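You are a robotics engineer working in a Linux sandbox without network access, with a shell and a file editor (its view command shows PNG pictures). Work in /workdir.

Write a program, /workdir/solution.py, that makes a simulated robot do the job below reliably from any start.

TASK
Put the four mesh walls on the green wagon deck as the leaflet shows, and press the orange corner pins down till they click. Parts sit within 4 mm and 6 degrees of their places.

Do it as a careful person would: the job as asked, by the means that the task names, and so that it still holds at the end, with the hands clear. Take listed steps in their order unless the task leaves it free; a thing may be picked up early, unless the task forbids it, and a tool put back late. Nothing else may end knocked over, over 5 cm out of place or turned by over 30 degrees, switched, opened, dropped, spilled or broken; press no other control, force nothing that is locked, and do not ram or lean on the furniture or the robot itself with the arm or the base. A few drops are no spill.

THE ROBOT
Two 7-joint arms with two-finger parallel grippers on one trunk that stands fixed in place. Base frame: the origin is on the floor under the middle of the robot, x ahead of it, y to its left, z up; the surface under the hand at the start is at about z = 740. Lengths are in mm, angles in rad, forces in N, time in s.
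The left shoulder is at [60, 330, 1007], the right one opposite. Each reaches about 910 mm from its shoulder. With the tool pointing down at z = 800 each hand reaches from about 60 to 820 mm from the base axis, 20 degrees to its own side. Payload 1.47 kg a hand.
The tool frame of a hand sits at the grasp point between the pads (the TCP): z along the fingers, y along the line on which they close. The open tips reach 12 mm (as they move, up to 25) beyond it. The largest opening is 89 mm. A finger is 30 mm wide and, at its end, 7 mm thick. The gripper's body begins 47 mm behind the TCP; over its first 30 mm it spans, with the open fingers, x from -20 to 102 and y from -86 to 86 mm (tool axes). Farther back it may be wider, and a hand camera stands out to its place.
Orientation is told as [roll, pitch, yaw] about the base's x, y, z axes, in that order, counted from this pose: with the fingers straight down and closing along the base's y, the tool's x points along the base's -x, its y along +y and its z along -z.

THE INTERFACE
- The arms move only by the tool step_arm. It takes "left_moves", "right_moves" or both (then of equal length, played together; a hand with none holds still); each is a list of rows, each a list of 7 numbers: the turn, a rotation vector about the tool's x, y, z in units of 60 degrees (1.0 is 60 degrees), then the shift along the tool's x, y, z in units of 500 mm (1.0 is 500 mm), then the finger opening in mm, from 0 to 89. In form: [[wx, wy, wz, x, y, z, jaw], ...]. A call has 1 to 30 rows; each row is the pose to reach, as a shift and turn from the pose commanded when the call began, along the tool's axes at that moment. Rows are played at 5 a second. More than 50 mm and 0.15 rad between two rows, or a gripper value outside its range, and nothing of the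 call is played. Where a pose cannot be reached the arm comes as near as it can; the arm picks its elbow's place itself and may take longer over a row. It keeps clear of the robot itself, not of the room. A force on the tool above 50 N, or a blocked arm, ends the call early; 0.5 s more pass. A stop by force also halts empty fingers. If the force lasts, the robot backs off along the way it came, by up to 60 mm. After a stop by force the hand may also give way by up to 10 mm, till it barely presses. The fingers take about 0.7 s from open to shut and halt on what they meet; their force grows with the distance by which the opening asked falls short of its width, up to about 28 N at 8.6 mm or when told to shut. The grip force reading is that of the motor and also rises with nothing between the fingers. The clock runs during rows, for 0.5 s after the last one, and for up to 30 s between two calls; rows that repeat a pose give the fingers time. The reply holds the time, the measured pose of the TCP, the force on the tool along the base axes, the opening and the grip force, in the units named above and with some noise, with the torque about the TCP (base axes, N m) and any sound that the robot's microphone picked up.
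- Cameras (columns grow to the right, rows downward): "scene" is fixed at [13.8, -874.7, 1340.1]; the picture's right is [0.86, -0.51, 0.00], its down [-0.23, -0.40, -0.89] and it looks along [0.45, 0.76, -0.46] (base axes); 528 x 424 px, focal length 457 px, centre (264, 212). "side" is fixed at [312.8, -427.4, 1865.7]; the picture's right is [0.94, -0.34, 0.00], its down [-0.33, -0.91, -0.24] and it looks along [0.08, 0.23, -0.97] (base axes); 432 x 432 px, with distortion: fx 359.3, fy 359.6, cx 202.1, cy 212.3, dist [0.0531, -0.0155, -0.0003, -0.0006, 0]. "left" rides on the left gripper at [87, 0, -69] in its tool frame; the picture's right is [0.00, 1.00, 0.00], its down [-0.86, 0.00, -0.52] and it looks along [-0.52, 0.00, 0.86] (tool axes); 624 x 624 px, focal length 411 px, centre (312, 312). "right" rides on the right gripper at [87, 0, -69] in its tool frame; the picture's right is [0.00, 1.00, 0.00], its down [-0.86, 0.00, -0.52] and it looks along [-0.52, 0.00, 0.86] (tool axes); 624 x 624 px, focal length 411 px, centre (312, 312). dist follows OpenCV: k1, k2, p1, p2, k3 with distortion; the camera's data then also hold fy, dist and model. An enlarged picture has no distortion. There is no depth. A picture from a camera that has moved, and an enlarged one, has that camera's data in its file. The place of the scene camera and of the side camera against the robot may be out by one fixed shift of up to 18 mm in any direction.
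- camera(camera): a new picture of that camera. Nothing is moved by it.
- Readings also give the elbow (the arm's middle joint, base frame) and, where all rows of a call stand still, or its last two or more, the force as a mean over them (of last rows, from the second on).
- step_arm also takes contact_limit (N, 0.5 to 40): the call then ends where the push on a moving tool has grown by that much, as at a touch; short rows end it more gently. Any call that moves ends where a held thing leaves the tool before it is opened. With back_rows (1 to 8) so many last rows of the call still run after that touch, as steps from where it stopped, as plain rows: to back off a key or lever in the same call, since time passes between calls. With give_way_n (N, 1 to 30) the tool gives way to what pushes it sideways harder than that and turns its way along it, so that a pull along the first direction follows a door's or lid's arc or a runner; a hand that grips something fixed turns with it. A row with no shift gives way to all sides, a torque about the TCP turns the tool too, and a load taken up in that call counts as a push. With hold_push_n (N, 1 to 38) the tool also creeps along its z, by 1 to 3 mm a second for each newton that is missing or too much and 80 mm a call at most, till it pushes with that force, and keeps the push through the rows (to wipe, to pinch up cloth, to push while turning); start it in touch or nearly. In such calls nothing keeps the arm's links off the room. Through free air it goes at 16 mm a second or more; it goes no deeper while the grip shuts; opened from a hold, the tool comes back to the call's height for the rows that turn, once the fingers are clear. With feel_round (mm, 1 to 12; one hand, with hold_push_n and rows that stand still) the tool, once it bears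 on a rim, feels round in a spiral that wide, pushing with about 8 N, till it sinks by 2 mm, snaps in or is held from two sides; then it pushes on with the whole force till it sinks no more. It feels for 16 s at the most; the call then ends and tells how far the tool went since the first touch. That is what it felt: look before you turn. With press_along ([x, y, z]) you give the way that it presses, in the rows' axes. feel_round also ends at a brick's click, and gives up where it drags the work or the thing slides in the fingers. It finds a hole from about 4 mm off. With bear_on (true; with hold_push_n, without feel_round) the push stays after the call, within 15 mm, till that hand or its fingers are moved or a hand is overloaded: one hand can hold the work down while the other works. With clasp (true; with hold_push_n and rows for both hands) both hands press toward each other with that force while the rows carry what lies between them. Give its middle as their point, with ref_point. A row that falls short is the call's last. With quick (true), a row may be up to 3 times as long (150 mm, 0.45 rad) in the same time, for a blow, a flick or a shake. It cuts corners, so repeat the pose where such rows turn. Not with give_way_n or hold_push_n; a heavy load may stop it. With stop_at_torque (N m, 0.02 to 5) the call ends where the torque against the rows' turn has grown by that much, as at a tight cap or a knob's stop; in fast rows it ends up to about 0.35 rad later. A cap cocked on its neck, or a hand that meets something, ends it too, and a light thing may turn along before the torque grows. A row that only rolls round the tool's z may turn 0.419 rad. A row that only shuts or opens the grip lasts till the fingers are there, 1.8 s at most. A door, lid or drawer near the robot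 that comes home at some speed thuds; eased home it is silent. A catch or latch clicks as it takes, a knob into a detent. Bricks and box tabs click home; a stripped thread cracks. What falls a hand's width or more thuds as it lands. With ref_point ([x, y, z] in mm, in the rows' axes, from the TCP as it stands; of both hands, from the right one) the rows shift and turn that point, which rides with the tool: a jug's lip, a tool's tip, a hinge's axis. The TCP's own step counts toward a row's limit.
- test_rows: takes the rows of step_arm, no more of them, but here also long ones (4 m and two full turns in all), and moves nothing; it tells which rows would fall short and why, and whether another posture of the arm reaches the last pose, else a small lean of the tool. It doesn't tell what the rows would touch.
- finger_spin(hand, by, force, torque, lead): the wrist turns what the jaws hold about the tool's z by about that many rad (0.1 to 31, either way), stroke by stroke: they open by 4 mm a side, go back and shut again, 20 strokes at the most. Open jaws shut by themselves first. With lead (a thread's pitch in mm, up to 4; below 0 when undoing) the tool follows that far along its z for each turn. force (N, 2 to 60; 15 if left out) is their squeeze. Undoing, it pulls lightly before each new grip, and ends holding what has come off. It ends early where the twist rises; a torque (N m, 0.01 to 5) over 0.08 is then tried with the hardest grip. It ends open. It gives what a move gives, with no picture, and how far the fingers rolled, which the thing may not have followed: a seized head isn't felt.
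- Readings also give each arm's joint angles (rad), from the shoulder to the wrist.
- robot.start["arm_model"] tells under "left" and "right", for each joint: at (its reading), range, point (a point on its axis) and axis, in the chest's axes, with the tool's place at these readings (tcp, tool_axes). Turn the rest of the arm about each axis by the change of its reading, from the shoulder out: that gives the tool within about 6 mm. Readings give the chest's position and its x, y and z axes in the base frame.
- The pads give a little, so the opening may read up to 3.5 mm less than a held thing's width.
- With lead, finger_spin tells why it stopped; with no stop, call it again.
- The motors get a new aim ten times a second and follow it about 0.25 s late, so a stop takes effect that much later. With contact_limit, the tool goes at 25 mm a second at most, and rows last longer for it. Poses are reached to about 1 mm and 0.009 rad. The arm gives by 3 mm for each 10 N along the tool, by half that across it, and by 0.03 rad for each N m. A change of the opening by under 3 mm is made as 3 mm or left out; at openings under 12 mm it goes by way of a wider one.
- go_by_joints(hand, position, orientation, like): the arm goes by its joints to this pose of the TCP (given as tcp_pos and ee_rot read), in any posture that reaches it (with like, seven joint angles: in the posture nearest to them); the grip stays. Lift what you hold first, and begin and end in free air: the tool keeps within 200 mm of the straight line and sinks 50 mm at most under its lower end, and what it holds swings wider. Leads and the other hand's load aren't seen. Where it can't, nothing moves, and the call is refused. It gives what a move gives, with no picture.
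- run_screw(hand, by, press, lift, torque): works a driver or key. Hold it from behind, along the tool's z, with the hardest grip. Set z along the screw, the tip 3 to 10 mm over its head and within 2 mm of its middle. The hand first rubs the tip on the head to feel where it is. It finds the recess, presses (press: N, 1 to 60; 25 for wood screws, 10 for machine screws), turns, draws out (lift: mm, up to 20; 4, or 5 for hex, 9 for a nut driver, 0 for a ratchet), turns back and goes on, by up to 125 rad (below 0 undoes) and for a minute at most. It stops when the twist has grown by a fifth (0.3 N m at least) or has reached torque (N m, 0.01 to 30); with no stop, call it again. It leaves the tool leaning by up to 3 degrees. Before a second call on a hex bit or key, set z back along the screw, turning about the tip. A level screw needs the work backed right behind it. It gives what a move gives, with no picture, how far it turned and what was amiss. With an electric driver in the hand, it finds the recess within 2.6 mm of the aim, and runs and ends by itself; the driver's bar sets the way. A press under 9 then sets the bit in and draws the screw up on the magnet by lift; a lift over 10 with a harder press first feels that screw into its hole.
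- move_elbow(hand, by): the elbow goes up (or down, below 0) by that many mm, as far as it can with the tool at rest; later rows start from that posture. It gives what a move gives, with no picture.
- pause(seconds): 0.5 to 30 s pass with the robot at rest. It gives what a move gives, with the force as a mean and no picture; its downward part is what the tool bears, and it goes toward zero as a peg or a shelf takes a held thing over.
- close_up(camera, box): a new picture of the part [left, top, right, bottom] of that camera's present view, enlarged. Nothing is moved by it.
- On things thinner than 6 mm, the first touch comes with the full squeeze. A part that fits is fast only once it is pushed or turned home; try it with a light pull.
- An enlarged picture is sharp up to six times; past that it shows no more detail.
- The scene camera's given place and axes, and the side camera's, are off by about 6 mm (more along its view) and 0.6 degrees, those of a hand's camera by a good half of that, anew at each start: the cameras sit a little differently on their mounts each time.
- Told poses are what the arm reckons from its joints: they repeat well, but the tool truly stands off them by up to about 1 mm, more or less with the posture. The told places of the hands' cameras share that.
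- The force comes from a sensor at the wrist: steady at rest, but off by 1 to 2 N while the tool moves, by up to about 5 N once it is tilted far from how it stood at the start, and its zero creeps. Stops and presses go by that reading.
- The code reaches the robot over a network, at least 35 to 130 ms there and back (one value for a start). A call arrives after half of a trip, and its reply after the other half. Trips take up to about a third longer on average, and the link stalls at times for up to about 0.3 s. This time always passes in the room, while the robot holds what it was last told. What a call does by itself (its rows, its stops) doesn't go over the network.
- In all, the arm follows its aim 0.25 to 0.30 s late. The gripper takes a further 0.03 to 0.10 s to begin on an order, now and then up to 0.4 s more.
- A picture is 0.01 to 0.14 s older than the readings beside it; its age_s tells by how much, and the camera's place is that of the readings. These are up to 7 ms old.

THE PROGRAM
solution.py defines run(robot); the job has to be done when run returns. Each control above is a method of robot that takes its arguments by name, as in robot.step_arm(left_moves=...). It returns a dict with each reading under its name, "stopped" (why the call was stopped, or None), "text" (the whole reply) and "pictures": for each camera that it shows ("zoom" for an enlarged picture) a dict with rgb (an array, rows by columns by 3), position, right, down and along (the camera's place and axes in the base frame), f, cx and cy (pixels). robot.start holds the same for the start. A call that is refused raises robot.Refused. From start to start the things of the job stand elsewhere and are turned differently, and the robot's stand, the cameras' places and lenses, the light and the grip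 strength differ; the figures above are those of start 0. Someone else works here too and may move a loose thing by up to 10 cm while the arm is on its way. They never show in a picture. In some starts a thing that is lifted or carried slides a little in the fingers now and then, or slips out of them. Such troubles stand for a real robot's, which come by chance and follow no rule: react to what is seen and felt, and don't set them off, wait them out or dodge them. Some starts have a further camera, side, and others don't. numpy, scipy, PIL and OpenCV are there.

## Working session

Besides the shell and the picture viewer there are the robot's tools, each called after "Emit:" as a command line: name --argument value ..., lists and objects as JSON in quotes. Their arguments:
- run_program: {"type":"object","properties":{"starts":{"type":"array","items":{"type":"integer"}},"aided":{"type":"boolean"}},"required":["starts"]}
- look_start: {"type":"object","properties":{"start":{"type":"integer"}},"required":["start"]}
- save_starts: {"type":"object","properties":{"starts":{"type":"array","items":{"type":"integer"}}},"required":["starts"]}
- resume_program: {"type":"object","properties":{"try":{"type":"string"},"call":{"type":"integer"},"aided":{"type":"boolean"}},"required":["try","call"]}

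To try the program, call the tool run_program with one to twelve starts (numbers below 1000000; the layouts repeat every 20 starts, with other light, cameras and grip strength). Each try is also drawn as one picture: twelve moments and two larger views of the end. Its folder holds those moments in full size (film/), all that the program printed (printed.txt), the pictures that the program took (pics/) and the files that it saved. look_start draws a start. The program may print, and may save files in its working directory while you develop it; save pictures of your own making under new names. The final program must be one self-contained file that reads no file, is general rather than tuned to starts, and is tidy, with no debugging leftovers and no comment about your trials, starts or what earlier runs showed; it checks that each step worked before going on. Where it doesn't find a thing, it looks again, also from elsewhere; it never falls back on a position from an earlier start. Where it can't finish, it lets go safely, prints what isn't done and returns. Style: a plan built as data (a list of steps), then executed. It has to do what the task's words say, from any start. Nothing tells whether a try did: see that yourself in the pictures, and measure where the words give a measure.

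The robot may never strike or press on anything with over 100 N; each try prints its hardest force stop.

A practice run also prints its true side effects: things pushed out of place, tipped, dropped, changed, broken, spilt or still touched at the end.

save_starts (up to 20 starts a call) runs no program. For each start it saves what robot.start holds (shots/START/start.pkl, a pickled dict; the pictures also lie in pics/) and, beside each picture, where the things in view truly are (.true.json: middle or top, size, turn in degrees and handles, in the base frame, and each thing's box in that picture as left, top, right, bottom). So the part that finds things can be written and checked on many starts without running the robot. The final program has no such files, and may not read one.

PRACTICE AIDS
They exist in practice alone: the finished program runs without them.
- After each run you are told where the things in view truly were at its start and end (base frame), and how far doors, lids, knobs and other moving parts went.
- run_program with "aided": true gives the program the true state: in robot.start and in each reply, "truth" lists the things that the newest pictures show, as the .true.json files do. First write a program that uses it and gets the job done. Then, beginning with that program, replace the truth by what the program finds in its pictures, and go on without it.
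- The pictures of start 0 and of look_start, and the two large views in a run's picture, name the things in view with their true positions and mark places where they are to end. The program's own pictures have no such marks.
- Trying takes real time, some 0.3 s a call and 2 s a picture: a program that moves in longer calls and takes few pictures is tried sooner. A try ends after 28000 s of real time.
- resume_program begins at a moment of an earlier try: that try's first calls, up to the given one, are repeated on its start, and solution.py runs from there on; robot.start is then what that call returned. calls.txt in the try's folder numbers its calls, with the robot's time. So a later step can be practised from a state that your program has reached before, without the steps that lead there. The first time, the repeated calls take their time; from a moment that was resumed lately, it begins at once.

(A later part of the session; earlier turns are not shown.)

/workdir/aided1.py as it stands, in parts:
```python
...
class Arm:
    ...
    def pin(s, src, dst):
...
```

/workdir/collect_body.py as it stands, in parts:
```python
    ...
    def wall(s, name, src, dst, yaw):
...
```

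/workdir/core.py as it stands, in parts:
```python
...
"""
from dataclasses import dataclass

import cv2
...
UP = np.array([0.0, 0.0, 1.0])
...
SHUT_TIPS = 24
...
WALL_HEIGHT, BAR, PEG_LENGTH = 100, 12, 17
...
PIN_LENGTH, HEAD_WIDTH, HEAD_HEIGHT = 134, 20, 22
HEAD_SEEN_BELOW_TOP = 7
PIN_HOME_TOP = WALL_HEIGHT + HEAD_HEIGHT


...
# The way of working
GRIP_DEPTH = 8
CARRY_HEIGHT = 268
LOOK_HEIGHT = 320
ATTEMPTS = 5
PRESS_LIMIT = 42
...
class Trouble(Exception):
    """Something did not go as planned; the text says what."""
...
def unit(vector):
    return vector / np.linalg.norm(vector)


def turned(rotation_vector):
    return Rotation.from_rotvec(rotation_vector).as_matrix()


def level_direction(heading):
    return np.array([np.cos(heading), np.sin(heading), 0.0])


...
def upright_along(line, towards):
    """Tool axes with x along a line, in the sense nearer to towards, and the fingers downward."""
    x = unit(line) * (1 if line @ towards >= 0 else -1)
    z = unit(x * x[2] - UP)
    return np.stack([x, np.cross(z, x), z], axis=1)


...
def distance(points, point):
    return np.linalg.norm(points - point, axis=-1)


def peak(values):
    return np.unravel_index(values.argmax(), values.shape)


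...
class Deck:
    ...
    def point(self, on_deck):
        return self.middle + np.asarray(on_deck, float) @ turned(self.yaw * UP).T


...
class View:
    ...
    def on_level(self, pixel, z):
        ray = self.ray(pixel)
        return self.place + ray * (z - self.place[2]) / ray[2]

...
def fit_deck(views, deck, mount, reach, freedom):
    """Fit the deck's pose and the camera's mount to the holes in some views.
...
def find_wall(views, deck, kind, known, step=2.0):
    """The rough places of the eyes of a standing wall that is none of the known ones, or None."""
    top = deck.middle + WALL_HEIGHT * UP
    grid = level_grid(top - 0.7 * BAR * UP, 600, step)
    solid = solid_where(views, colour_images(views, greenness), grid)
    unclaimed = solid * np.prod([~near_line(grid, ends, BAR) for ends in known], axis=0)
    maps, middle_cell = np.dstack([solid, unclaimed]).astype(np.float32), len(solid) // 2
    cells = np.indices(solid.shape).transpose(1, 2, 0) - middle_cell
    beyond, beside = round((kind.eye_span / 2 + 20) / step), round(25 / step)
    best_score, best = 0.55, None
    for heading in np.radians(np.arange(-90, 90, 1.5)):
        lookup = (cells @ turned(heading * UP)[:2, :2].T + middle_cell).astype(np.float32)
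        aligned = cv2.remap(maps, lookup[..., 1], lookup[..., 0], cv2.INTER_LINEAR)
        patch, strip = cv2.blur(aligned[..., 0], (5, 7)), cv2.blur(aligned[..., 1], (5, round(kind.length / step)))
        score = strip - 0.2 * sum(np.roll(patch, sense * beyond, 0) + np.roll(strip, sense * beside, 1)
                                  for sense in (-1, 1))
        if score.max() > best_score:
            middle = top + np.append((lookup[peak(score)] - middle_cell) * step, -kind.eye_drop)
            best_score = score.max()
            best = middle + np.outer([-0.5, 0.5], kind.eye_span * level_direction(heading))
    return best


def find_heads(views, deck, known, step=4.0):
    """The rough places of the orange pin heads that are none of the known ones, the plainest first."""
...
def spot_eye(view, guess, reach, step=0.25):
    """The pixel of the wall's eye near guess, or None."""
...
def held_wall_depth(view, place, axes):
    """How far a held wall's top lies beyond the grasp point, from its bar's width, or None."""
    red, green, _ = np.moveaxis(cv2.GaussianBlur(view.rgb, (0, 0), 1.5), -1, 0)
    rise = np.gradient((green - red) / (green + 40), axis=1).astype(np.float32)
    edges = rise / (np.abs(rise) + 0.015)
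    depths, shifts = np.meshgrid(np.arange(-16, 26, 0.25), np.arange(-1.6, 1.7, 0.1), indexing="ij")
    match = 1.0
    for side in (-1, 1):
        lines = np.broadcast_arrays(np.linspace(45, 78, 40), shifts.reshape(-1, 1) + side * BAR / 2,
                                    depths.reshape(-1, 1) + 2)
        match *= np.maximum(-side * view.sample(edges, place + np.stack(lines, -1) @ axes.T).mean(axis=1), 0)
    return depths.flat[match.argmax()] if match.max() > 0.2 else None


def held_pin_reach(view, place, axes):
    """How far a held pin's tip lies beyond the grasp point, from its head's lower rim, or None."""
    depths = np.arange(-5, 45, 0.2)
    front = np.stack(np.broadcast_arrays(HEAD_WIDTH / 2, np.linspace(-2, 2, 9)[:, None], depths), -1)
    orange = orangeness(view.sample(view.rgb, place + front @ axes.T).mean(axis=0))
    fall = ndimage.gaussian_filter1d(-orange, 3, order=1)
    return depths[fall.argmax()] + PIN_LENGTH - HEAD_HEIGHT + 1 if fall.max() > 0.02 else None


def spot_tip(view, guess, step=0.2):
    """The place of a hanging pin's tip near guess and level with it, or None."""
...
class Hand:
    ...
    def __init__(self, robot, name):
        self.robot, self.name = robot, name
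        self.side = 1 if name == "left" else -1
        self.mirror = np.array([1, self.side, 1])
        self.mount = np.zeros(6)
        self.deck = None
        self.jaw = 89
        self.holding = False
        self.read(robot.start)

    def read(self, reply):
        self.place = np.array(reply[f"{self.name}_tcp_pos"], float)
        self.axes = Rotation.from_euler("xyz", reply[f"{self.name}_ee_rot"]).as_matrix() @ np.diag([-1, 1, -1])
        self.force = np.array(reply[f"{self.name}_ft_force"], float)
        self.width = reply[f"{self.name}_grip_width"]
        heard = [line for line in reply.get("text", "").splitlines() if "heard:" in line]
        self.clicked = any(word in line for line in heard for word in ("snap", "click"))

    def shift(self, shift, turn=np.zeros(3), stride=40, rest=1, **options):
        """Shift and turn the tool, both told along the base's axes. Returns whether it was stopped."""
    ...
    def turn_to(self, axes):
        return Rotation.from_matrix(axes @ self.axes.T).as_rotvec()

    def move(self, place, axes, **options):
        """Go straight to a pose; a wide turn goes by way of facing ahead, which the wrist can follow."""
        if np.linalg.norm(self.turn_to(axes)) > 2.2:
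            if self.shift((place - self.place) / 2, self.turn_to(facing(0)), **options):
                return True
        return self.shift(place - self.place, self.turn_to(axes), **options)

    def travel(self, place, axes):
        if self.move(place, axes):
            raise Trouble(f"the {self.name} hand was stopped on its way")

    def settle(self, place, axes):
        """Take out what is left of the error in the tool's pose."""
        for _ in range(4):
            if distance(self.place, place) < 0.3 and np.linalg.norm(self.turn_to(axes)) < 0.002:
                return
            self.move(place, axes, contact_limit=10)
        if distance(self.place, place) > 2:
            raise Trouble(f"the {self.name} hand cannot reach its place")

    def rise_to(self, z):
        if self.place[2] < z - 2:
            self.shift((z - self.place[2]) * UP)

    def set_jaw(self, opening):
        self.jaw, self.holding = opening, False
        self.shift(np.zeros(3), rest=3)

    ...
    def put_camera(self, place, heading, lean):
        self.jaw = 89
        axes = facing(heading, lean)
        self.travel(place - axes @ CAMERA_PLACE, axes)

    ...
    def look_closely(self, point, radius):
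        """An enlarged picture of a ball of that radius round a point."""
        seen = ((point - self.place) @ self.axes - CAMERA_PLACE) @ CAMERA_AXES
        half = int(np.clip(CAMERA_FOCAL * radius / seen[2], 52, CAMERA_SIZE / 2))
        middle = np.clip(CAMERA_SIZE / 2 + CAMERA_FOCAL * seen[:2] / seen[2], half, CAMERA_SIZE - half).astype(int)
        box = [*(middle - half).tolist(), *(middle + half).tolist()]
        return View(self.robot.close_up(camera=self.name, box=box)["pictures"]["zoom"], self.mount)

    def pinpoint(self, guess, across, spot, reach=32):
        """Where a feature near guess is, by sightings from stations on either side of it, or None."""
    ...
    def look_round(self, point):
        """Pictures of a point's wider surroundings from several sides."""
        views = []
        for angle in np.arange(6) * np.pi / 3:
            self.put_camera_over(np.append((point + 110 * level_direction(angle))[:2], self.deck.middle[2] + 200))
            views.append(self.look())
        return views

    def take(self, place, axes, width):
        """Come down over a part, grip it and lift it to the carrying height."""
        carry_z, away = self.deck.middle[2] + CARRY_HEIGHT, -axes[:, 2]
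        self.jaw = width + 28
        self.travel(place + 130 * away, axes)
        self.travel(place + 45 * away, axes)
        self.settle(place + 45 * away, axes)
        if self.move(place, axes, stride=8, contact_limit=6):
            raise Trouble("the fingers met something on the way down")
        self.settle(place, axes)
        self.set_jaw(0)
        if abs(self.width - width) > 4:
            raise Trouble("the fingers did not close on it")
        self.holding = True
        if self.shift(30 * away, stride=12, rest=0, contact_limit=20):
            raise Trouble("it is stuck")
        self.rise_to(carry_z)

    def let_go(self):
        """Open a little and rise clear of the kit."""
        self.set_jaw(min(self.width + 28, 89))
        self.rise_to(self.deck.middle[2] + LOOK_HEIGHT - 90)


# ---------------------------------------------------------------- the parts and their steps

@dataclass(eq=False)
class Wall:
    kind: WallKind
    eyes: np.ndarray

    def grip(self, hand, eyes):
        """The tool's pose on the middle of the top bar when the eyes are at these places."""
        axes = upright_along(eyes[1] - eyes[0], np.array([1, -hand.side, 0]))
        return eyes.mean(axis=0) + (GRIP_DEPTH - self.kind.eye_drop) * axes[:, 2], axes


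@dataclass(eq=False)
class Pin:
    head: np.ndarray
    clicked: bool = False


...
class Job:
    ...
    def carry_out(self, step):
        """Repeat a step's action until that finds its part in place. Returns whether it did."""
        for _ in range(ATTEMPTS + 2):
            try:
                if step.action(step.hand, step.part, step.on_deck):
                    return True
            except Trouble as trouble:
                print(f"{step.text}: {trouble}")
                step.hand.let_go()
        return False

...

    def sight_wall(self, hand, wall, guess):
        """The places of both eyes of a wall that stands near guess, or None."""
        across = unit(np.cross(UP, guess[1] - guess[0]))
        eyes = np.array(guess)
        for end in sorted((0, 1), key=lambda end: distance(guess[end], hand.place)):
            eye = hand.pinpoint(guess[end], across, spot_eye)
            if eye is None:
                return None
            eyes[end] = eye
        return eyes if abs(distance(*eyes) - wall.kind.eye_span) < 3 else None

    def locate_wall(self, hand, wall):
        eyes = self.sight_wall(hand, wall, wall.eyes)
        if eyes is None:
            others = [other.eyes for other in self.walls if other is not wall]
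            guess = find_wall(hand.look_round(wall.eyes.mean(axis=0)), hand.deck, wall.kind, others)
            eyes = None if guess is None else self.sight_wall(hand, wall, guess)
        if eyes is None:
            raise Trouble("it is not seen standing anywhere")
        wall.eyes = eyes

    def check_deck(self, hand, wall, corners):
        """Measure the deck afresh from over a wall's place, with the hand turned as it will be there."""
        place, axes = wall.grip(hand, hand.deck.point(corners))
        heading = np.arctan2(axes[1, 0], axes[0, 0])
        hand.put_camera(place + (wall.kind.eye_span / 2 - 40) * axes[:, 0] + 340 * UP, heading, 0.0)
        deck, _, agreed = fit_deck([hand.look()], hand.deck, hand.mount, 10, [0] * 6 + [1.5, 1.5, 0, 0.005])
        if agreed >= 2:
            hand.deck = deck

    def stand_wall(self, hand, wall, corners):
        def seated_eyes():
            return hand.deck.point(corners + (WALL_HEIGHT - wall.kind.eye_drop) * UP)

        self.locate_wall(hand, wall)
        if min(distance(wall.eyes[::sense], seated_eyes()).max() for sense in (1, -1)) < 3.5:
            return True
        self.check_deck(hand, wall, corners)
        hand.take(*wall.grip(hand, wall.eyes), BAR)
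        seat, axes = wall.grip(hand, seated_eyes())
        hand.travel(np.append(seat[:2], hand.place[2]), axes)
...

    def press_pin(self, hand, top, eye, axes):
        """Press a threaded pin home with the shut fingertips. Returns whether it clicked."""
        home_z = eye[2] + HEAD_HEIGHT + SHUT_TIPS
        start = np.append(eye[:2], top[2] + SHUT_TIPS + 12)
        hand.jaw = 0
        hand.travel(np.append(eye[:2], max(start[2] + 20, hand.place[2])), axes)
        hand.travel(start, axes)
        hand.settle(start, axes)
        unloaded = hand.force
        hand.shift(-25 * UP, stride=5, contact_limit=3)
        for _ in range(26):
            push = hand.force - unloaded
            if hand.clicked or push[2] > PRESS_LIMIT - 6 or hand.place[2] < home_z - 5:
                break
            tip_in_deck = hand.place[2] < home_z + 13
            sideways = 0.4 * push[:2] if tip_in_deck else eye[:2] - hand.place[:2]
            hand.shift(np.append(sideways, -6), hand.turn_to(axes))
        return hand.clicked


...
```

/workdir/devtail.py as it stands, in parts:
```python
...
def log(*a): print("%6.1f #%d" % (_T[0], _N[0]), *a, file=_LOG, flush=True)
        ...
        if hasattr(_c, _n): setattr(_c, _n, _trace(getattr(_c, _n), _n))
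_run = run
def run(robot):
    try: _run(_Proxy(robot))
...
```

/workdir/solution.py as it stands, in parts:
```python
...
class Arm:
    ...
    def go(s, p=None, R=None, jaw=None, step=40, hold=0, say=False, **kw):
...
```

```bash
cd /workdir && grep -n "fit_deck" runs/014_start9/log.txt runs/014_start14/log.txt | cut -c1-220; sed -n 72,100p runs/014_start9/log.txt | cut -c1-170;  sed -n 346,402p runs/014_start9/log.txt | cut -c1-170
```

```text
runs/014_start9/log.txt:6:   9.6 #4 fit_deck ((.), Deck([379.06, -94.39, 772.0], 0.00 deg), [0.0, 0.0, 0.0, 0.0, 0.0, 0.0], 12, [10]) -> (Deck([377.89, -93.75, 768.3], 0.05 deg), [0.0, 0.0, 0.0, 0.0, 0.0, 0.0], 8)
runs/014_start9/log.txt:23:  33.4 #20 fit_deck ([7], Deck([377.89, -93.75, 768.3], 0.05 deg), [0.0, 0.0, 0.0, 0.0, 0.0, 0.0], 14, [10]) -> (Deck([374.29, -98.85, 771.4], 0.11 deg), [2.54, 1.9, -1.53, -0.0, 0.01, -0.0], 6
runs/014_start9/log.txt:24:  33.4 #20 fit_deck ([7], Deck([374.29, -98.85, 771.4], 0.11 deg), [2.54, 1.9, -1.53, -0.0, 0.01, -0.0], 4, [10]) -> (Deck([374.29, -98.86, 771.43], 0.12 deg), [2.53, 1.91, -1.56, -0.0, 0.01, -
runs/014_start9/log.txt:41:  57.1 #36 fit_deck ([7], Deck([377.89, -93.75, 768.3], 0.05 deg), [0.0, 0.0, 0.0, 0.0, 0.0, 0.0], 14, [10]) -> (Deck([374.0, -98.73, 771.78], -0.02 deg), [2.05, 0.36, 2.23, 0.0, -0.0, -0.0], 6
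runs/014_start9/log.txt:42:  57.1 #36 fit_deck ([7], Deck([374.0, -98.73, 771.78], -0.02 deg), [2.05, 0.36, 2.23, 0.0, -0.0, -0.0], 4, [10]) -> (Deck([373.99, -98.73, 771.76], -0.02 deg), [2.08, 0.37, 2.25, 0.0, -0.0, -0
runs/014_start9/log.txt:65:  75.7 #46 fit_deck ((.), Deck([374.29, -98.86, 771.43], 0.12 deg), [2.53, 1.91, -1.56, -0.0, 0.01, -0.0], 10, [10]) -> (Deck([374.09, -98.89, 771.43], 0.16 deg), [2.53, 1.91, -1.56, -0.0, 0.01
runs/014_start9/log.txt:134: 141.3 #95 fit_deck ((.), Deck([373.99, -98.73, 771.76], -0.02 deg), [2.08, 0.37, 2.25, 0.0, -0.0, -0.0], 10, [10]) -> (Deck([373.9, -98.74, 771.76], -0.02 deg), [2.08, 0.37, 2.25, 0.0, -0.0, 
runs/014_start9/log.txt:203: 209.2 #144 fit_deck ((.), Deck([374.09, -98.89, 771.43], 0.16 deg), [2.53, 1.91, -1.56, -0.0, 0.01, -0.0], 10, [10]) -> (Deck([374.24, -98.85, 771.43], 0.09 deg), [2.53, 1.91, -1.56, -0.0, 0.
runs/014_start9/log.txt:272: 282.2 #193 fit_deck ((.), Deck([373.9, -98.74, 771.76], -0.02 deg), [2.08, 0.37, 2.25, 0.0, -0.0, -0.0], 10, [10]) -> (Deck([374.07, -98.68, 771.76], -0.07 deg), [2.08, 0.37, 2.25, 0.0, -0.0,
runs/014_start14/log.txt:8:  11.6 #6 fit_deck ((.), Deck([471.59, 52.27, 772.0], 0.00 deg), [0.0, 0.0, 0.0, 0.0, 0.0, 0.0], 12, [10]) -> (Deck([472.35, 52.03, 770.14], 0.37 deg), [0.0, 0.0, 0.0, 0.0, 0.0, 0.0], 12)
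runs/014_start14/log.txt:25:  34.4 #22 fit_deck ([7], Deck([472.35, 52.03, 770.14], 0.37 deg), [0.0, 0.0, 0.0, 0.0, 0.0, 0.0], 14, [10]) -> (Deck([473.95, 49.68, 771.98], 0.02 deg), [-0.44, -1.17, -2.14, -0.0, 0.0, 0.01]
runs/014_start14/log.txt:26:  34.4 #22 fit_deck ([7], Deck([473.95, 49.68, 771.98], 0.02 deg), [-0.44, -1.17, -2.14, -0.0, 0.0, 0.01], 4, [10]) -> (Deck([473.93, 49.65, 772.03], 0.01 deg), [-0.56, -1.03, -2.16, 0.0, 0.0,
runs/014_start14/log.txt:43:  58.9 #38 fit_deck ([7], Deck([472.35, 52.03, 770.14], 0.37 deg), [0.0, 0.0, 0.0, 0.0, 0.0, 0.0], 14, [10]) -> (Deck([474.21, 48.89, 772.54], -0.11 deg), [-1.71, -1.83, -7.93, -0.01, -0.0, 0.
runs/014_start14/log.txt:44:  58.9 #38 fit_deck ([7], Deck([474.21, 48.89, 772.54], -0.11 deg), [-1.71, -1.83, -7.93, -0.01, -0.0, 0.0], 4, [10]) -> (Deck([474.22, 48.89, 772.57], -0.11 deg), [-1.72, -1.89, -7.96, -0.01,
runs/014_start14/log.txt:67:  76.8 #48 fit_deck ((.), Deck([473.93, 49.65, 772.03], 0.01 deg), [-0.56, -1.03, -2.16, 0.0, 0.0, 0.01], 10, [10]) -> (Deck([473.83, 49.41, 772.03], 0.04 deg), [-0.56, -1.03, -2.16, 0.0, 0.0,
runs/014_start14/log.txt:136: 137.1 #97 fit_deck ((.), Deck([474.22, 48.89, 772.57], -0.11 deg), [-1.72, -1.89, -7.96, -0.01, -0.0, 0.0], 10, [10]) -> (Deck([474.23, 48.83, 772.57], -0.12 deg), [-1.72, -1.89, -7.96, -0.0
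runs/014_start14/log.txt:205: 199.6 #146 fit_deck ((.), Deck([473.83, 49.41, 772.03], 0.04 deg), [-0.56, -1.03, -2.16, 0.0, 0.0, 0.01], 10, [10]) -> (Deck([473.79, 49.77, 772.03], 0.05 deg), [-0.56, -1.03, -2.16, 0.0, 0.
runs/014_start14/log.txt:248: 240.9 #178 fit_deck ((.), Deck([473.79, 49.77, 772.03], 0.05 deg), [-0.56, -1.03, -2.16, 0.0, 0.0, 0.01], 10, [10]) -> (Deck([473.87, 49.86, 772.03], 0.04 deg), [-0.56, -1.03, -2.16, 0.0, 0.
runs/014_start14/log.txt:281: 270.5 #202 fit_deck ((.), Deck([473.87, 49.86, 772.03], 0.04 deg), [-0.56, -1.03, -2.16, 0.0, 0.0, 0.01], 10, [10]) -> (Deck([473.64, 49.81, 772.03], 0.06 deg), [-0.56, -1.03, -2.16, 0.0, 0.
runs/014_start14/log.txt:314: 299.9 #226 fit_deck ((.), Deck([473.64, 49.81, 772.03], 0.06 deg), [-0.56, -1.03, -2.16, 0.0, 0.0, 0.01], 10, [10]) -> (Deck([473.83, 50.07, 772.03], 0.07 deg), [-0.56, -1.03, -2.16, 0.0, 0.
runs/014_start14/log.txt:347: 329.7 #250 fit_deck ((.), Deck([473.83, 50.07, 772.03], 0.07 deg), [-0.56, -1.03, -2.16, 0.0, 0.0, 0.01], 10, [10]) -> (Deck([473.98, 49.97, 772.03], 0.09 deg), [-0.56, -1.03, -2.16, 0.0, 0.
runs/014_start14/log.txt:380: 359.2 #274 fit_deck ((.), Deck([473.98, 49.97, 772.03], 0.09 deg), [-0.56, -1.03, -2.16, 0.0, 0.0, 0.01], 10, [10]) -> (Deck([474.19, 49.95, 772.03], 0.08 deg), [-0.56, -1.03, -2.16, 0.0, 0.
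runs/014_start14/log.txt:413: 388.8 #298 fit_deck ((.), Deck([474.19, 49.95, 772.03], 0.08 deg), [-0.56, -1.03, -2.16, 0.0, 0.0, 0.01], 10, [10]) -> (Deck([473.56, 49.77, 772.03], 0.06 deg), [-0.56, -1.03, -2.16, 0.0, 0.
runs/014_start14/log.txt:449: 423.2 #324 fit_deck ((.), Deck([474.23, 48.83, 772.57], -0.12 deg), [-1.72, -1.89, -7.96, -0.01, -0.0, 0.0], 10, [10]) -> (Deck([475.39, 49.31, 772.57], -0.08 deg), [-1.72, -1.89, -7.96, -0.
  85.6 #53        step l [369.5 185.8 861.1] [0.0, 0.004, -3.138] F [-0.1, 0.2, 0.0] T [-0.03, -0.02, 0.0] w 40.3 q [-0.3, -0.4, 0.8, 2.6, 0.4, 0.8, 0.2] 
  86.7 #54        step l [368.2 186.5 861.2] [0.0, 0.004, -3.138] F [-0.4, 0.1, 0.1] T [-0.02, -0.06, -0.01] w 40.3 q [-0.3, -0.4, 0.8, 2.6, 0.4, 0.8, 0.2] 
  87.7 #55        step l [369.4 185.8 862.1] [0.0, 0.004, 3.136] F [-0.4, 0.3, 0.1] T [-0.05, -0.06, -0.01] w 40.3 q [-0.3, -0.4, 0.8, 2.6, 0.4, 0.8, 0.2] 
  88.8 #56        step l [368.1 186.1 861. ] [0.0, 0.003, -3.138] F [-0.2, 0.0, 0.1] T [-0.01, -0.02, -0.01] w 40.3 q [-0.3, -0.4, 0.8, 2.6, 0.4, 0.8, 0.2] 
  89.8 #57        step l [369.3 185.6 861.3] [0.0, 0.003, -3.138] F [-0.2, -0.1, 0.0] T [0.01, -0.02, -0.01] w 40.3 q [-0.3, -0.4, 0.8, 2.6, 0.4, 0.8, 0.2] 
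  91.7 #58        step l [369.3 185.7 861.3] [-0.002, 0.003, -3.138] F [-0.2, 0.1, -0.1] T [0.01, -0.05, -0.01] w 11.5 q [-0.3, -0.4, 0.8, 2.6, 0.4, 0.8, 0.2] 
  93.6 #59        step l [369.2 186.5 891.5] [0.0, 0.003, -3.138] F [-0.1, 0.4, -2.7] T [-0.06, -0.02, -0.01] w 11.5 q [-0.3, -0.4, 0.7, 2.6, 0.4, 0.9, 0.2] 
  95.2 #60        step l [ 369.1  186.3 1039. ] [0.0, 0.003, -3.138] F [-0.2, 0.5, -2.6] T [-0.08, -0.04, -0.01] w 11.5 q [-0.3, -0.6, 0.6, 2.3, 0.3, 1.4, 0.1] 
  95.2 #60 take (., [368.94, 186.14, 861.42], [[1.0, 0.0, 0.0], [0.0, -1.0, 0.0], [0.0, -0.0, -1.0]], 12) -> None
  96.7 #61        step l [ 373.6  100.5 1039. ] [0.0, 0.003, -3.14] F [-0.3, 0.1, -2.7] T [-0.02, -0.05, -0.01] w 11.5 q [-0.3, -0.5, 0.8, 2.1, 0.3, 1.4, 0.3] 
  97.8 #62        step l [ 373.3  102.1 1039.2] [0.002, -0.005, -3.138] F [-0.3, 0.2, -2.8] T [-0.04, -0.05, -0.01] w 11.5 q [-0.3, -0.5, 0.8, 2.1, 0.3, 1.4, 0.3] 
  98.8 #63        step l [ 373.6  100.9 1039.4] [0.0, 0.004, -3.14] F [-0.2, 0.1, -2.6] T [-0.01, -0.03, -0.01] w 11.5 q [-0.3, -0.5, 0.8, 2.1, 0.3, 1.4, 0.3] 
  99.9 #64        step l [ 373.7  100.7 1038.4] [0.0, 0.004, -3.14] F [-0.3, 0.2, -2.7] T [-0.04, -0.04, -0.01] w 11.5 q [-0.3, -0.5, 0.8, 2.1, 0.3, 1.4, 0.3] 
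 101.0 #65        step l [ 373.8  100.7 1039.7] [-0.007, -0.009, -3.138] F [-0.2, 0.4, -2.5] T [-0.07, -0.04, -0.01] w 11.5 q [-0.3, -0.4, 0.8, 2.1, 0.3, 1.4, 0.3] 
 101.0 #66       pic close_up left [198, 116, 426, 344]
 101.0 #66 held_wall_depth (., [373.8, 100.7, 1039.7], [[1.0, 0.0, -0.01], [0.0, -1.0, 0.01], [-0.01, -0.01, -1.0]]) -> -7.50
 107.7 #67        step l [373.3 100.8 894.5] [0.007, 0.002, -3.138] F [-0.2, 0.1, -2.7] T [-0.03, -0.03, 0.0] w 11.5 q [-0.4, -0.3, 1.0, 2.4, 0.3, 0.9, 0.4] 
 107.7 #68       pic close_up left [197, 116, 425, 344]
 107.7 #68 held_wall_depth (., [373.3, 100.8, 894.5], [[1.0, 0.0, 0.0], [0.0, -1.0, -0.01], [0.0, 0.01, -1.0]]) -> -7.75
 108.9 #69        step l [373.4 100.9 894.7] [-0.002, 0.0, -3.138] F [-0.1, 0.2, -2.7] T [-0.03, -0.01, -0.01] w 11.5 q [-0.4, -0.3, 1.0, 2.4, 0.3, 0.9, 0.4] 
 109.9 #70        step l [374.3 101.2 894.9] [-0.002, 0.0, -3.138] F [-0.2, 0.1, -2.9] T [-0.01, -0.03, -0.01] w 11.5 q [-0.4, -0.3, 1.0, 2.4, 0.3, 0.9, 0.4] 
 111.0 #71        step l [373.3 101.1 894.3] [-0.002, 0.0, -3.138] F [-0.1, 0.1, -2.7] T [-0.02, -0.02, 0.0] w 11.5 q [-0.4, -0.3, 1.0, 2.4, 0.3, 0.9, 0.4] 
 112.1 #72        step l [373.3 101.2 894.7] [-0.002, 0.0, -3.138] F [-0.3, 0.1, -2.6] T [-0.02, -0.04, 0.0] w 11.5 q [-0.4, -0.3, 1.0, 2.4, 0.3, 0.9, 0.4] 
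 114.6 #73        step l [374.2 100.7 863. ] [0.0, 0.0, -3.138] F [-0.7, -0.1, -2.0] T [-0.05, -0.13, -0.01] w 11.5 q [-0.4, -0.2, 1.0, 2.5, 0.2, 0.8, 0.4] stopped in row
 114.6 #73 lower_wall (., ., [373.54, 101.11, 863.43], [[1.0, 0.0, 0.0], [0.0, -1.0, 0.0], [0.0, 0.0, -1.0]]) -> None
 116.2 #74        step l [374.2 100.7 863.1] [-0.002, 0.0, -3.138] F [-0.1, 0.1, -0.2] T [-0.03, -0.02, 0.0] w 38.9 q [-0.4, -0.2, 1.0, 2.5, 0.2, 0.8, 0.4] 
 117.9 #75        step l [ 374.4  100.7 1001.3] [-0.002, 0.002, -3.138] F [0.0, 0.1, -0.1] T [-0.03, 0.0, -0.01] w 38.9 q [-0.3, -0.4, 0.8, 2.2, 0.3, 1.2, 0.4] 
 119.4 #76        step l [ 425.1   71.1 1000.1] [0.002, 0.293, -3.138] F [-0.2, 0.3, 0.0] T [-0.05, -0.03, -0.02] w 88.4 q [-0.4, -0.5, 0.9, 2.3, 0.3, 0.9, 0.4] 
 119.4 #77       pic close_up left [178, 126, 338, 286]
 364.3 #251        step l [ 258.5  100.7 1048.5] [-0.002, -0.002, -1.569] F [-0.4, 0.1, -0.5] T [-0.02, -0.06, -0.01] w 19.5 q [-0.6, -1.2, 0.8, 2.3, 0.8, 1.9, 1.6] 
 364.3 #252       pic close_up left [167, 203, 457, 493]
 364.3 #252 held_pin_reach (., [258.5, 100.7, 1048.5], [[-0.0, 1.0, -0.0], [1.0, 0.0, -0.0], [-0.0, -0.0, -1.0]]) -> 124.20
 366.6 #253        step l [ 259.2  101.4 1015.6] [0.007, 0.0, -1.569] F [-0.2, 0.1, -0.5] T [-0.01, -0.04, -0.01] w 19.5 q [-0.6, -1.3, 0.8, 2.4, 0.8, 1.8, 1.5] 
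 367.6 #254        step l [ 259.4  101.4 1015.6] [-0.002, -0.004, -1.569] F [-0.2, 0.0, -0.6] T [0.0, -0.04, -0.01] w 19.5 q [-0.6, -1.3, 0.8, 2.4, 0.8, 1.8, 1.5] 
 368.7 #255        step l [ 258.7  100.1 1015.7] [-0.003, 0.005, -1.569] F [-0.4, 0.2, -0.5] T [-0.02, -0.07, -0.01] w 19.5 q [-0.6, -1.3, 0.8, 2.3, 0.8, 1.8, 1.6] 
 369.7 #256        step l [ 259.4  101.4 1015.3] [-0.002, -0.004, -1.569] F [-0.4, 0.0, -0.6] T [0.0, -0.07, -0.01] w 19.5 q [-0.6, -1.3, 0.8, 2.4, 0.8, 1.8, 1.5] 
 370.8 #257        step l [ 258.2  100.9 1016.4] [0.007, 0.0, -1.577] F [-0.4, 0.1, -0.7] T [-0.01, -0.07, -0.02] w 19.5 q [-0.6, -1.3, 0.8, 2.4, 0.8, 1.8, 1.5] 
 370.8 #258       pic close_up left [167, 203, 457, 493]
 370.8 #258 held_pin_reach (., [258.2, 100.9, 1016.4], [[0.01, 1.0, 0.01], [1.0, -0.01, -0.0], [-0.0, 0.01, -1.0]]) -> 124.20
 370.8 #258 spot_tip (., [259.07, 100.89, 892.2]) -> [259.06, 100.68, 892.2]
 370.8 #258 spot_eye (., [258.91, 100.96, 871.43], 5) -> [294.06, 84.83]
 372.1 #259        step l [ 257.7  100.9 1007.5] [-0.005, 0.007, -1.569] F [-0.6, 0.3, -0.7] T [-0.04, -0.1, -0.01] w 19.5 q [-0.6, -1.3, 0.9, 2.4, 0.8, 1.8, 1.6] 
 373.2 #260        step l [ 257.6  101.  1007.5] [-0.002, -0.001, -1.569] F [-0.4, 0.3, -0.7] T [-0.05, -0.07, -0.01] w 19.5 q [-0.6, -1.3, 0.8, 2.4, 0.8, 1.8, 1.5] 
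 374.3 #261        step l [ 257.7  101.  1007.5] [-0.002, -0.001, -1.569] F [-0.5, 0.1, -0.9] T [-0.02, -0.08, -0.01] w 19.5 q [-0.6, -1.3, 0.8, 2.4, 0.8, 1.8, 1.5] 
 375.4 #262        step l [ 256.5  100.7 1007.3] [0.005, 0.0, -1.569] F [-0.4, 0.4, -0.6] T [-0.06, -0.07, 0.0] w 19.5 q [-0.6, -1.3, 0.8, 2.4, 0.8, 1.8, 1.6] 
 378.7 #263        step l [257.1 100.7 949.2] [0.007, 0.0, -1.569] F [-0.2, 0.3, -1.0] T [0.02, -0.09, -0.01] w 19.5 q [-0.6, -1.3, 1.0, 2.5, 0.9, 1.7, 1.5] stopped in ro
 378.7 #264       pic close_up left [166, 203, 456, 493]
 378.7 #264 held_pin_reach (., [257.1, 100.7, 949.2], [[-0.0, 1.0, 0.01], [1.0, 0.0, 0.0], [0.0, 0.01, -1.0]]) -> 124.00
 378.7 #264 thread_pin (., ., [258.91, 100.96, 871.43], [[-0.0, 1.0, -0.0], [1.0, 0.0, 0.0], [0.0, 0.0, -1.0]]) -> None
 380.7 #265        step l [257.  100.7 949.2] [0.007, 0.0, -1.569] F [-0.5, 0.0, -0.7] T [0.0, -0.09, -0.01] w 47.2 q [-0.6, -1.3, 1.0, 2.5, 0.9, 1.7, 1.5] 
 382.0 #266        step l [ 256.8  101.3 1001.7] [0.007, 0.0, -1.567] F [-0.3, 0.0, -0.5] T [0.0, -0.05, -0.02] w 47.2 q [-0.6, -1.3, 0.9, 2.4, 0.8, 1.8, 1.5] 
 383.4 #267        step l [ 228.9   37.5 1049.4] [0.002, 0.296, -1.569] F [-0.5, 0.2, -0.6] T [0.0, -0.08, -0.04] w 88.8 q [-0.5, -1.0, 1.0, 2.0, 0.6, 1.9, 1.9] 
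 383.4 #268       pic close_up left [276, 105, 480, 309]
 383.4 #268 spot_head (., [258.91, 100.96, 951.43], 32) -> [273.07, 303.06]
 384.8 #269        step l [ 289.2   38.9 1049.7] [-0.007, 0.302, -1.573] F [-0.5, 0.4, -0.5] T [-0.04, -0.08, -0.02] w 88.8 q [-0.7, -0.9, 1.1, 1.9, 0.5, 1.8, 1.9] 
 384.8 #270       pic close_up left [144, 109, 348, 313]
 384.8 #270 spot_head (., [258.91, 100.96, 951.43], 32) -> [279.25, 300.46]
 384.8 #270 pinpoint (., [258.91, 100.96, 951.43], [1.0, 0.0, 0.0], .) -> [256.88, 100.62, 950.12]
 386.4 #271        step l [ 258.5  100.9 1049.5] [0.002, -0.002, -1.571] F [-0.5, 0.0, -0.6] T [0.0, -0.09, -0.01] w 0.0 q [-0.4, -1.0, 0.8, 2.3, 0.7, 1.7, 1.7] 
 387.6 #272        step l [258.9 101.6 993.3] [0.002, 0.0, -1.571] F [-0.3, 0.2, -0.3] T [-0.03, -0.05, -0.01] w 0.0 q [-0.4, -1.1, 0.9, 2.4, 0.7, 1.6, 1.7] 
 388.8 #273        step l [259.2 100.7 993.4] [0.002, 0.0, -1.571] F [-0.3, 0.5, -0.4] T [-0.07, -0.06, -0.01] w 0.0 q [-0.4, -1.1, 0.9, 2.4, 0.7, 1.6, 1.7] 
 389.8 #274        step l [259.3 100.8 992.4] [0.002, 0.0, -1.562] F [-0.4, 0.4, -0.4] T [-0.07, -0.07, -0.01] w 0.0 q [-0.4, -1.1, 0.9, 2.4, 0.7, 1.6, 1.7] 
 390.9 #275        step l [258.6 100.4 993.4] [-0.007, -0.002, -1.571] F [-0.3, 0.2, -0.3] T [-0.04, -0.05, -0.01] w 0.0 q [-0.4, -1.1, 0.9, 2.4, 0.7, 1.6, 1.7] 
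 392.0 #276        step l [259.2 101.6 993.3] [0.002, 0.0, -1.571] F [-0.4, 0.2, -0.4] T [-0.02, -0.07, -0.01] w 0.0 q [-0.4, -1.1, 0.9, 2.4, 0.7, 1.6, 1.7] 
 393.4 #277        step l [259.4 101.6 982.1] [0.002, 0.0, -1.571] F [-0.3, 0.2, -0.4] T [-0.02, -0.05, -0.01] w 0.0 q [-0.4, -1.1, 0.9, 2.5, 0.8, 1.6, 1.7] stopped in ro
 394.4 #278        step l [259.1 100.4 980.9] [0.005, 0.0, -1.571] F [-0.3, 0.4, 7.0] T [-0.03, 0.0, 0.0] w 0.0 q [-0.4, -1.1, 0.9, 2.5, 0.8, 1.6, 1.7] 
 395.5 #279        step l [259.2 101.3 974.9] [0.0, 0.004, -1.564] F [-0.8, 0.2, 9.2] T [0.02, -0.06, -0.01] w 0.0 q [-0.4, -1.1, 0.9, 2.5, 0.8, 1.6, 1.7] 
 396.6 #280        step l [259.4 100.  973.6] [0.0, -0.006, -1.574] F [-1.0, 0.4, 16.8] T [-0.02, -0.04, -0.01] w 0.0 q [-0.4, -1.1, 0.9, 2.5, 0.8, 1.6, 1.7] 
 397.6 #281        step l [258.6 101.3 966. ] [0.005, 0.0, -1.566] F [-0.3, 0.4, 14.4] T [0.03, 0.01, -0.01] w 0.0 q [-0.4, -1.1, 0.9, 2.5, 0.8, 1.5, 1.7] 
 398.7 #282        step l [258.9 100.6 960.2] [0.001, 0.002, -1.567] F [-0.4, 0.6, 14.2] T [-0.02, -0.02, -0.01] w 0.0 q [-0.4, -1.1, 0.9, 2.5, 0.8, 1.5, 1.7] 
 399.8 #283        step l [259.2 100.9 954.9] [0.001, 0.002, -1.567] F [-0.5, 0.8, 16.0] T [-0.02, -0.01, 0.0] w 0.0 q [-0.4, -1.1, 0.9, 2.5, 0.8, 1.5, 1.7] 
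 400.9 #284        step l [259.  101.2 948.2] [-0.001, -0.002, -1.569] F [-0.5, 0.6, 15.3] T [-0.02, -0.02, 0.0] w 0.0 q [-0.4, -1.1, 0.9, 2.5, 0.8, 1.5, 1.7] 
 401.9 #285        step l [258.2 101.  942.5] [-0.004, 0.0, -1.572] F [-0.3, 0.5, 14.7] T [0.01, -0.04, -0.01] w 0.0 q [-0.4, -1.1, 1.0, 2.5, 0.8, 1.5, 1.7] 
 403.0 #286        step l [259.5 101.1 936.6] [-0.004, 0.0, -1.572] F [-0.7, 0.7, 15.9] T [0.02, -0.04, 0.0] w 0.0 q [-0.4, -1.1, 1.0, 2.6, 0.8, 1.5, 1.7] 
 404.0 #287        step l [258.8 100.7 930.2] [0.0, 0.004, -1.564] F [-0.5, 0.5, 14.0] T [0.01, -0.06, -0.01] w 0.0 q [-0.4, -1.1, 1.0, 2.6, 0.8, 1.5, 1.7] 
 405.1 #288        step l [259.3 100.2 925. ] [0.009, 0.0, -1.576] F [0.2, 0.8, 15.9] T [0.01, -0.03, -0.01] w 0.0 q [-0.4, -1.1, 1.0, 2.6, 0.9, 1.4, 1.7] 
 406.2 #289        step l [260.2 101.  919.9] [0.003, -0.002, -1.567] F [3.4, 1.2, 17.5] T [0.03, -0.14, 0.0] w 0.0 q [-0.4, -1.1, 1.0, 2.6, 0.9, 1.4, 1.7] 
 407.2 #290        step l [261.1 101.3 917.4] [-0.005, -0.004, -1.571] F [-1.0, 2.2, 25.0] T [0.03, 0.02, -0.03] w 0.0 q [-0.4, -1.1, 1.0, 2.6, 0.9, 1.4, 1.6]  heard: sna
 407.2 #290 press_pin (., ., [256.88, 100.62, 957.12], [258.91, 100.96, 871.43], [[-0.0, 1.0, -0.0], [1.0, 0.0, 0.0], [0.0, 0.0, -1.0]]) -> True
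 408.7 #291        step l [ 260.1  102.8 1004.9] [-0.012, 0.007, -1.568] F [-0.4, 0.5, -0.4] T [-0.07, -0.07, -0.01] w 0.0 q [-0.4, -1.1, 0.8, 2.4, 0.7, 1.6, 1.7] 
 410.1 #292        step l [228.2  37.5 999.2] [0.003, 0.3, -1.567] F [-0.2, 0.3, -0.5] T [-0.01, -0.05, -0.02] w 88.8 q [-0.5, -1.1, 1.1, 2.1, 0.6, 1.7, 1.9] 
 410.1 #293       pic close_up left [280, 113, 470, 303]
 410.1 #293 spot_head (., [258.91, 100.96, 886.4], 32) -> [282.26, 301.92]
 411.5 #294        step l [ 289.3   38.4 1000.2] [0.002, 0.298, -1.569] F [-0.6, 0.2, -0.5] T [0.0, -0.11, -0.04] w 88.8 q [-0.7, -1.0, 1.2, 2.0, 0.6, 1.7, 1.9] 
 411.5 #295       pic close_up left [155, 115, 343, 303]
 411.5 #295 spot_head (., [258.91, 100.96, 886.4], 32) -> [289.23, 299.44]
```

```bash
cd /workdir && cp core.py v/core_v1.py && python3 - <<'E'
s=open('core.py').read()
def rep(a,b,n=1):
    global s
    assert s.count(a)>=1,(a,s.count(a))
    assert n is None or s.count(a)==n,(a,s.count(a))
    s=s.replace(a,b)
rep("HEAD_SEEN_BELOW_TOP = 7\nPIN_HOME_TOP = WALL_HEIGHT + HEAD_HEIGHT\n","HEAD_SEEN_BELOW_TOP = 9\n")
rep("GRIP_DEPTH = 8","GRIP_DEPTH = 14")
rep("ATTEMPTS = 5","ATTEMPTS = 8")
rep("ATTEMPTS + 2","ATTEMPTS")
rep("np.arange(-16, 26, 0.25)","np.arange(-22, 26, 0.25)")
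rep("depths = np.arange(-5, 45, 0.2)","depths = np.arange(-2, 45, 0.2)")
rep('''def peak(values):''','''def beyond(values, margin):
    """The values, each brought nearer to zero by a margin."""
    return values - np.clip(values, -margin, margin)


def peak(values):''')
rep('''    beyond, beside = round(''','''    past, beside = round(''')
rep("sense * beyond, 0)","sense * past, 0)")
rep('''        self.holding = False
        self.read(robot.start)''','''        self.holding = False
        self.gripped_at = None
        self.read(robot.start)''')
rep('''        self.width = reply''','''        self.torque = np.array(reply[f"{self.name}_ft_torque"], float)
        self.width = reply''')
i=s.index("    def settle(self"); j=s.index("    def rise_to(")
s=s[:i]+'''    def settle(self, point, axes, lever=np.zeros(3)):
        """Bring the tool, or a point that rides with it, as near to its place as the joints' play allows."""
        def miss(turn=np.zeros(3)):
            return point - self.place - turned(turn) @ self.axes @ lever

        for _ in range(5):
            askew = np.abs(self.turn_to(axes)).max() > 0.0055
            if not askew and np.abs(miss()).max() < 0.6:
                return
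            turn = askew * beyond(self.turn_to(axes), 0.003)
            if self.shift(beyond(miss(turn), 0.25), turn, stride=8, contact_limit=6):
                break
        if np.linalg.norm(miss()) > 2.5:
            raise Trouble(f"the {self.name} hand cannot get to its place")

'''+s[j:]
i=s.index("    def take(self"); j=s.index("# ---------------------------------------------------------------- the parts and their steps")
s=s[:i]+'''    def take(self, place, axes, width):
        """Come down over a part, grip it and draw it out of its holder."""
        away = -axes[:, 2]
        self.jaw = width + 28
        self.travel(place + 130 * away, axes)
        self.travel(place + 50 * away, axes)
        if self.move(place, axes, stride=8, contact_limit=6):
            raise Trouble("the fingers met something on the way down")
        self.settle(place, axes)
        self.set_jaw(0)
        if abs(self.width - width) > 4:
            raise Trouble("the fingers did not close on it")
        self.holding, self.gripped_at = True, (self.place, self.axes)
        if self.shift(30 * away, stride=12, rest=0, contact_limit=20):
            self.holding = False
            raise Trouble("it is stuck")

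    def carry_over(self, point, axes):
        """Lift what is held clear of the kit and carry it over a point."""
        self.rise_to(self.deck.middle[2] + CARRY_HEIGHT)
        self.travel(np.append(point[:2], self.place[2]), axes)

    def let_go(self):
        """Open a little and rise clear of the kit."""
        self.set_jaw(min(self.width + 28, 89))
        self.rise_to(self.deck.middle[2] + LOOK_HEIGHT - 90)

    def back_off(self):
        """Put back whatever is still held, and let go."""
        if self.holding:
            place, axes = self.gripped_at
            with suppress(Trouble):
                self.carry_over(place, axes)
                self.settle(np.append(place[:2], self.place[2]), axes)
                self.move(place, axes, stride=8, contact_limit=6)
        self.let_go()


'''+s[j:]
rep("from dataclasses import dataclass\n","from contextlib import suppress\nfrom dataclasses import dataclass\n")
rep('''    kind: WallKind
    eyes: np.ndarray

''','''    kind: WallKind
    eyes: np.ndarray
    taken_to: np.ndarray = None

''')
rep('''    head: np.ndarray
    clicked''','''    head: np.ndarray
    taken_to: np.ndarray = None
    clicked''')
rep('''        axes = upright_along(eyes[1] - eyes[0], np.array([1, -hand.side, 0]))
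''','''        line = eyes[1] - eyes[0]
        line[2] *= abs(line[2]) > 4
        axes = upright_along(line, np.array([1, -hand.side, 0]))
''')
rep('''                step.hand.let_go()
        return False''','''                step.hand.back_off()
        return False''')
i=s.index("    def sight_wall("); j=s.index("    def press_pin(")
s=s[:i]+'''    def sight_wall(self, hand, wall, guess):
        """The places of both eyes of the wall if it stands near guess, or None."""
        across = unit(np.cross(UP, guess[1] - guess[0]))
        foreign = np.concatenate([other.eyes for other in self.walls if other is not wall])
        eyes = np.array(guess)
        for end in sorted((0, 1), key=lambda end: distance(guess[end], hand.place)):
            eye = hand.pinpoint(guess[end], across, spot_eye)
            if eye is None or distance(foreign, eye).min() < BAR:
                return None
            eyes[end] = eye
        return eyes if abs(distance(*eyes) - wall.kind.eye_span) < 3 else None

    def locate_wall(self, hand, wall):
        """Find a wall where it was taken, where it was last seen, or else round about these places."""
        def guesses():
            places = [eyes for eyes in (wall.taken_to, wall.eyes) if eyes is not None]
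            yield from places
            views = sum((hand.look_round(eyes.mean(axis=0)) for eyes in places), [])
            yield find_wall(views, hand.deck, wall.kind, [other.eyes for other in self.walls if other is not wall])

        for guess in guesses():
            eyes = None if guess is None else self.sight_wall(hand, wall, guess)
            if eyes is not None:
                wall.eyes, wall.taken_to = eyes, None
                return
        raise Trouble("it is not seen standing anywhere")

    def check_deck(self, hand, wall, corners):
        """Measure the deck afresh from over a wall's place, with the hand turned as it will be there."""
        place, axes = wall.grip(hand, hand.deck.point(corners))
        heading = np.arctan2(axes[1, 0], axes[0, 0])
        hand.put_camera(place + (wall.kind.eye_span / 2 - 40) * axes[:, 0] + 340 * UP, heading, 0.0)
        deck, _, agreed = fit_deck([hand.look()], hand.deck, hand.mount, 10, [0] * 6 + [1.5, 1.5, 0, 0.005])
        if agreed >= 2:
            hand.deck = deck

    def stand_wall(self, hand, wall, corners):
        def seated_eyes():
            return hand.deck.point(corners + (WALL_HEIGHT - wall.kind.eye_drop) * UP)

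        self.locate_wall(hand, wall)
        if min(distance(wall.eyes[::sense], seated_eyes()).max() for sense in (1, -1)) < 3.5:
            return True
        self.check_deck(hand, wall, corners)
        place, axes = wall.grip(hand, wall.eyes)
        foot = place + (WALL_HEIGHT - GRIP_DEPTH) * axes[:, 2]
        hand.take(place, axes, BAR)
        off_middle = (foot - hand.gripped_at[0]) @ hand.gripped_at[1][:, 0]
        seat, axes = hand.deck.point(corners).mean(axis=0), wall.grip(hand, seated_eyes())[1]
        hand.carry_over(seat, axes)
        wall.taken_to = seated_eyes()
        self.lower_wall(hand, seat, axes, off_middle)
        hand.let_go()
        return False

    def lower_wall(self, hand, seat, axes, off_middle):
        """Lower a held wall's pegs into their holes, feeling about for them if they land on the frame."""
        def foot():
            view = hand.look_closely(hand.place + hand.axes @ [62, 0, 0], 20)
            depth = held_wall_depth(view, hand.place, hand.axes)
            return np.array([off_middle, 0, WALL_HEIGHT + (-GRIP_DEPTH if depth is None else depth)])

        lever = foot()
        hand.settle(seat + (WALL_HEIGHT + 10) * UP, axes, lever)
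        hand.shift(-(WALL_HEIGHT - PEG_LENGTH) * UP, stride=8, contact_limit=5)
        for along, across in ((0, 0), (0, 0), (2, 0), (-2, 0), (0, 2.5), (0, -2.5), (2, 2.5), (-2, -2.5), (2, -2.5),
                              (-2, 2.5)):
            lever = foot()
            hand.settle(seat + axes @ [along, across, 0] + (PEG_LENGTH + 10) * UP, axes, lever)
            hand.shift(-(PEG_LENGTH + 20) * UP, stride=5, contact_limit=8)
            if hand.place[2] - lever[2] - seat[2] < 0.7 * PEG_LENGTH:
                return
            hand.shift(14 * UP, stride=10)
        raise Trouble("its pegs do not find their holes")

    # Pins

    def locate_pin(self, hand, pin):
        """Find a pin where it was taken, where it was last seen, or else round about these places."""
        def guesses():
            places = [head for head in (pin.taken_to, pin.head) if head is not None]
            yield from places
            views = sum((hand.look_round(head) for head in places), [])
            yield from find_heads(views, hand.deck, [other.head for other in self.pins if other is not pin])

        for guess in guesses():
            head = hand.pinpoint(guess, level_direction(hand.deck.yaw), spot_head)
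            if head is not None:
                pin.head, pin.taken_to = head, None
                return
        raise Trouble("it is not seen anywhere")

    def lock_corner(self, hand, pin, corner):
        eye = hand.deck.point(corner + WALL_HEIGHT * UP)
        axes = upright_along(level_direction(hand.deck.yaw + np.pi / 2), eye - hand.deck.middle)
        self.locate_pin(hand, pin)
        top = pin.head + HEAD_SEEN_BELOW_TOP * UP
        if distance(top[:2], eye[:2]) < 8 and top[2] > eye[2]:
            if pin.clicked and top[2] < eye[2] + HEAD_HEIGHT + 4:
                return True
            pin.clicked = self.press_pin(hand, top, eye, axes)
            pin.taken_to = np.append(eye[:2], hand.place[2] - SHUT_TIPS - HEAD_SEEN_BELOW_TOP)
            hand.move(hand.place + 100 * UP, axes)
            return False
        hand.take(top - GRIP_DEPTH * UP, axes, HEAD_WIDTH)
        hand.carry_over(eye, axes)
        pin.taken_to = eye + 80 * UP
        self.thread_pin(hand, eye, axes)
        hand.let_go()
        return False

    def thread_pin(self, hand, eye, axes):
        """Lower a held pin through a corner's two eyes, aiming its tip at the upper one by sight."""
        def look():
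            view = hand.look_closely(hand.place + hand.axes @ [0, 0, 50], 52)
            reach = held_pin_reach(view, hand.place, hand.axes)
            return view, np.array([0, 0, PIN_LENGTH - GRIP_DEPTH if reach is None else reach])

        lever = look()[1]
        for along, across in ((0, 0), (0, 0), (2, 0), (-2, 0), (0, 2), (0, -2), (4, 0), (-4, 0)):
            hand.settle(eye + 20 * UP, axes, lever)
            view, lever = look()
            tip = spot_tip(view, hand.place + hand.axes @ lever)
            if tip is not None:
                lever = (tip - hand.place) @ hand.axes
            pixel = spot_eye(view, eye, 5)
            target = eye if pixel is None else view.on_level(pixel, eye[2])
            hand.settle(target + axes @ [along, across, 0] + 12 * UP, axes, lever)
            dragged = hand.shift(-70 * UP, stride=5, contact_limit=3)
            lever = look()[1]
            depth = eye[2] - hand.place[2] + lever[2]
            if depth > 35 and (dragged or tip is not None):
                return
            hand.shift((depth + 20) * UP, stride=10)
        raise Trouble("its tip does not find the eyes")

'''+s[j:]
rep('''            hand.shift(np.append(sideways, -6), hand.turn_to(axes))''','''            hand.shift(np.append(sideways, -6), beyond(hand.turn_to(axes), 0.004))''')
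rep('''else eye[:2] - hand.place[:2]''','''else beyond(eye[:2] - hand.place[:2], 0.4)''')
open('core.py','w').write(s)

d=open('devtail.py').read()
d=d.replace('''_run = run
''','''_co = Job.carry_out
def _co2(self, step):
    _pk.dump(dict(text=step.text, hands=[(h.mount, h.deck.middle, h.deck.yaw) for h in self.hands], walls=[(w.kind.name, w.eyes) for w in self.walls], pins=[(p.head, p.clicked) for p in self.pins]), open("state_%d.pkl" % _N[0], "wb"))
    log("STEP", step.text)
    return _co(self, step)
Job.carry_out = _co2
_run = run
''')
open('devtail.py','w').write(d)
E
cat core.py devtail.py > solution.py && python3 -c "import solution" && rm -f log.txt
```

```text
(no output)
```

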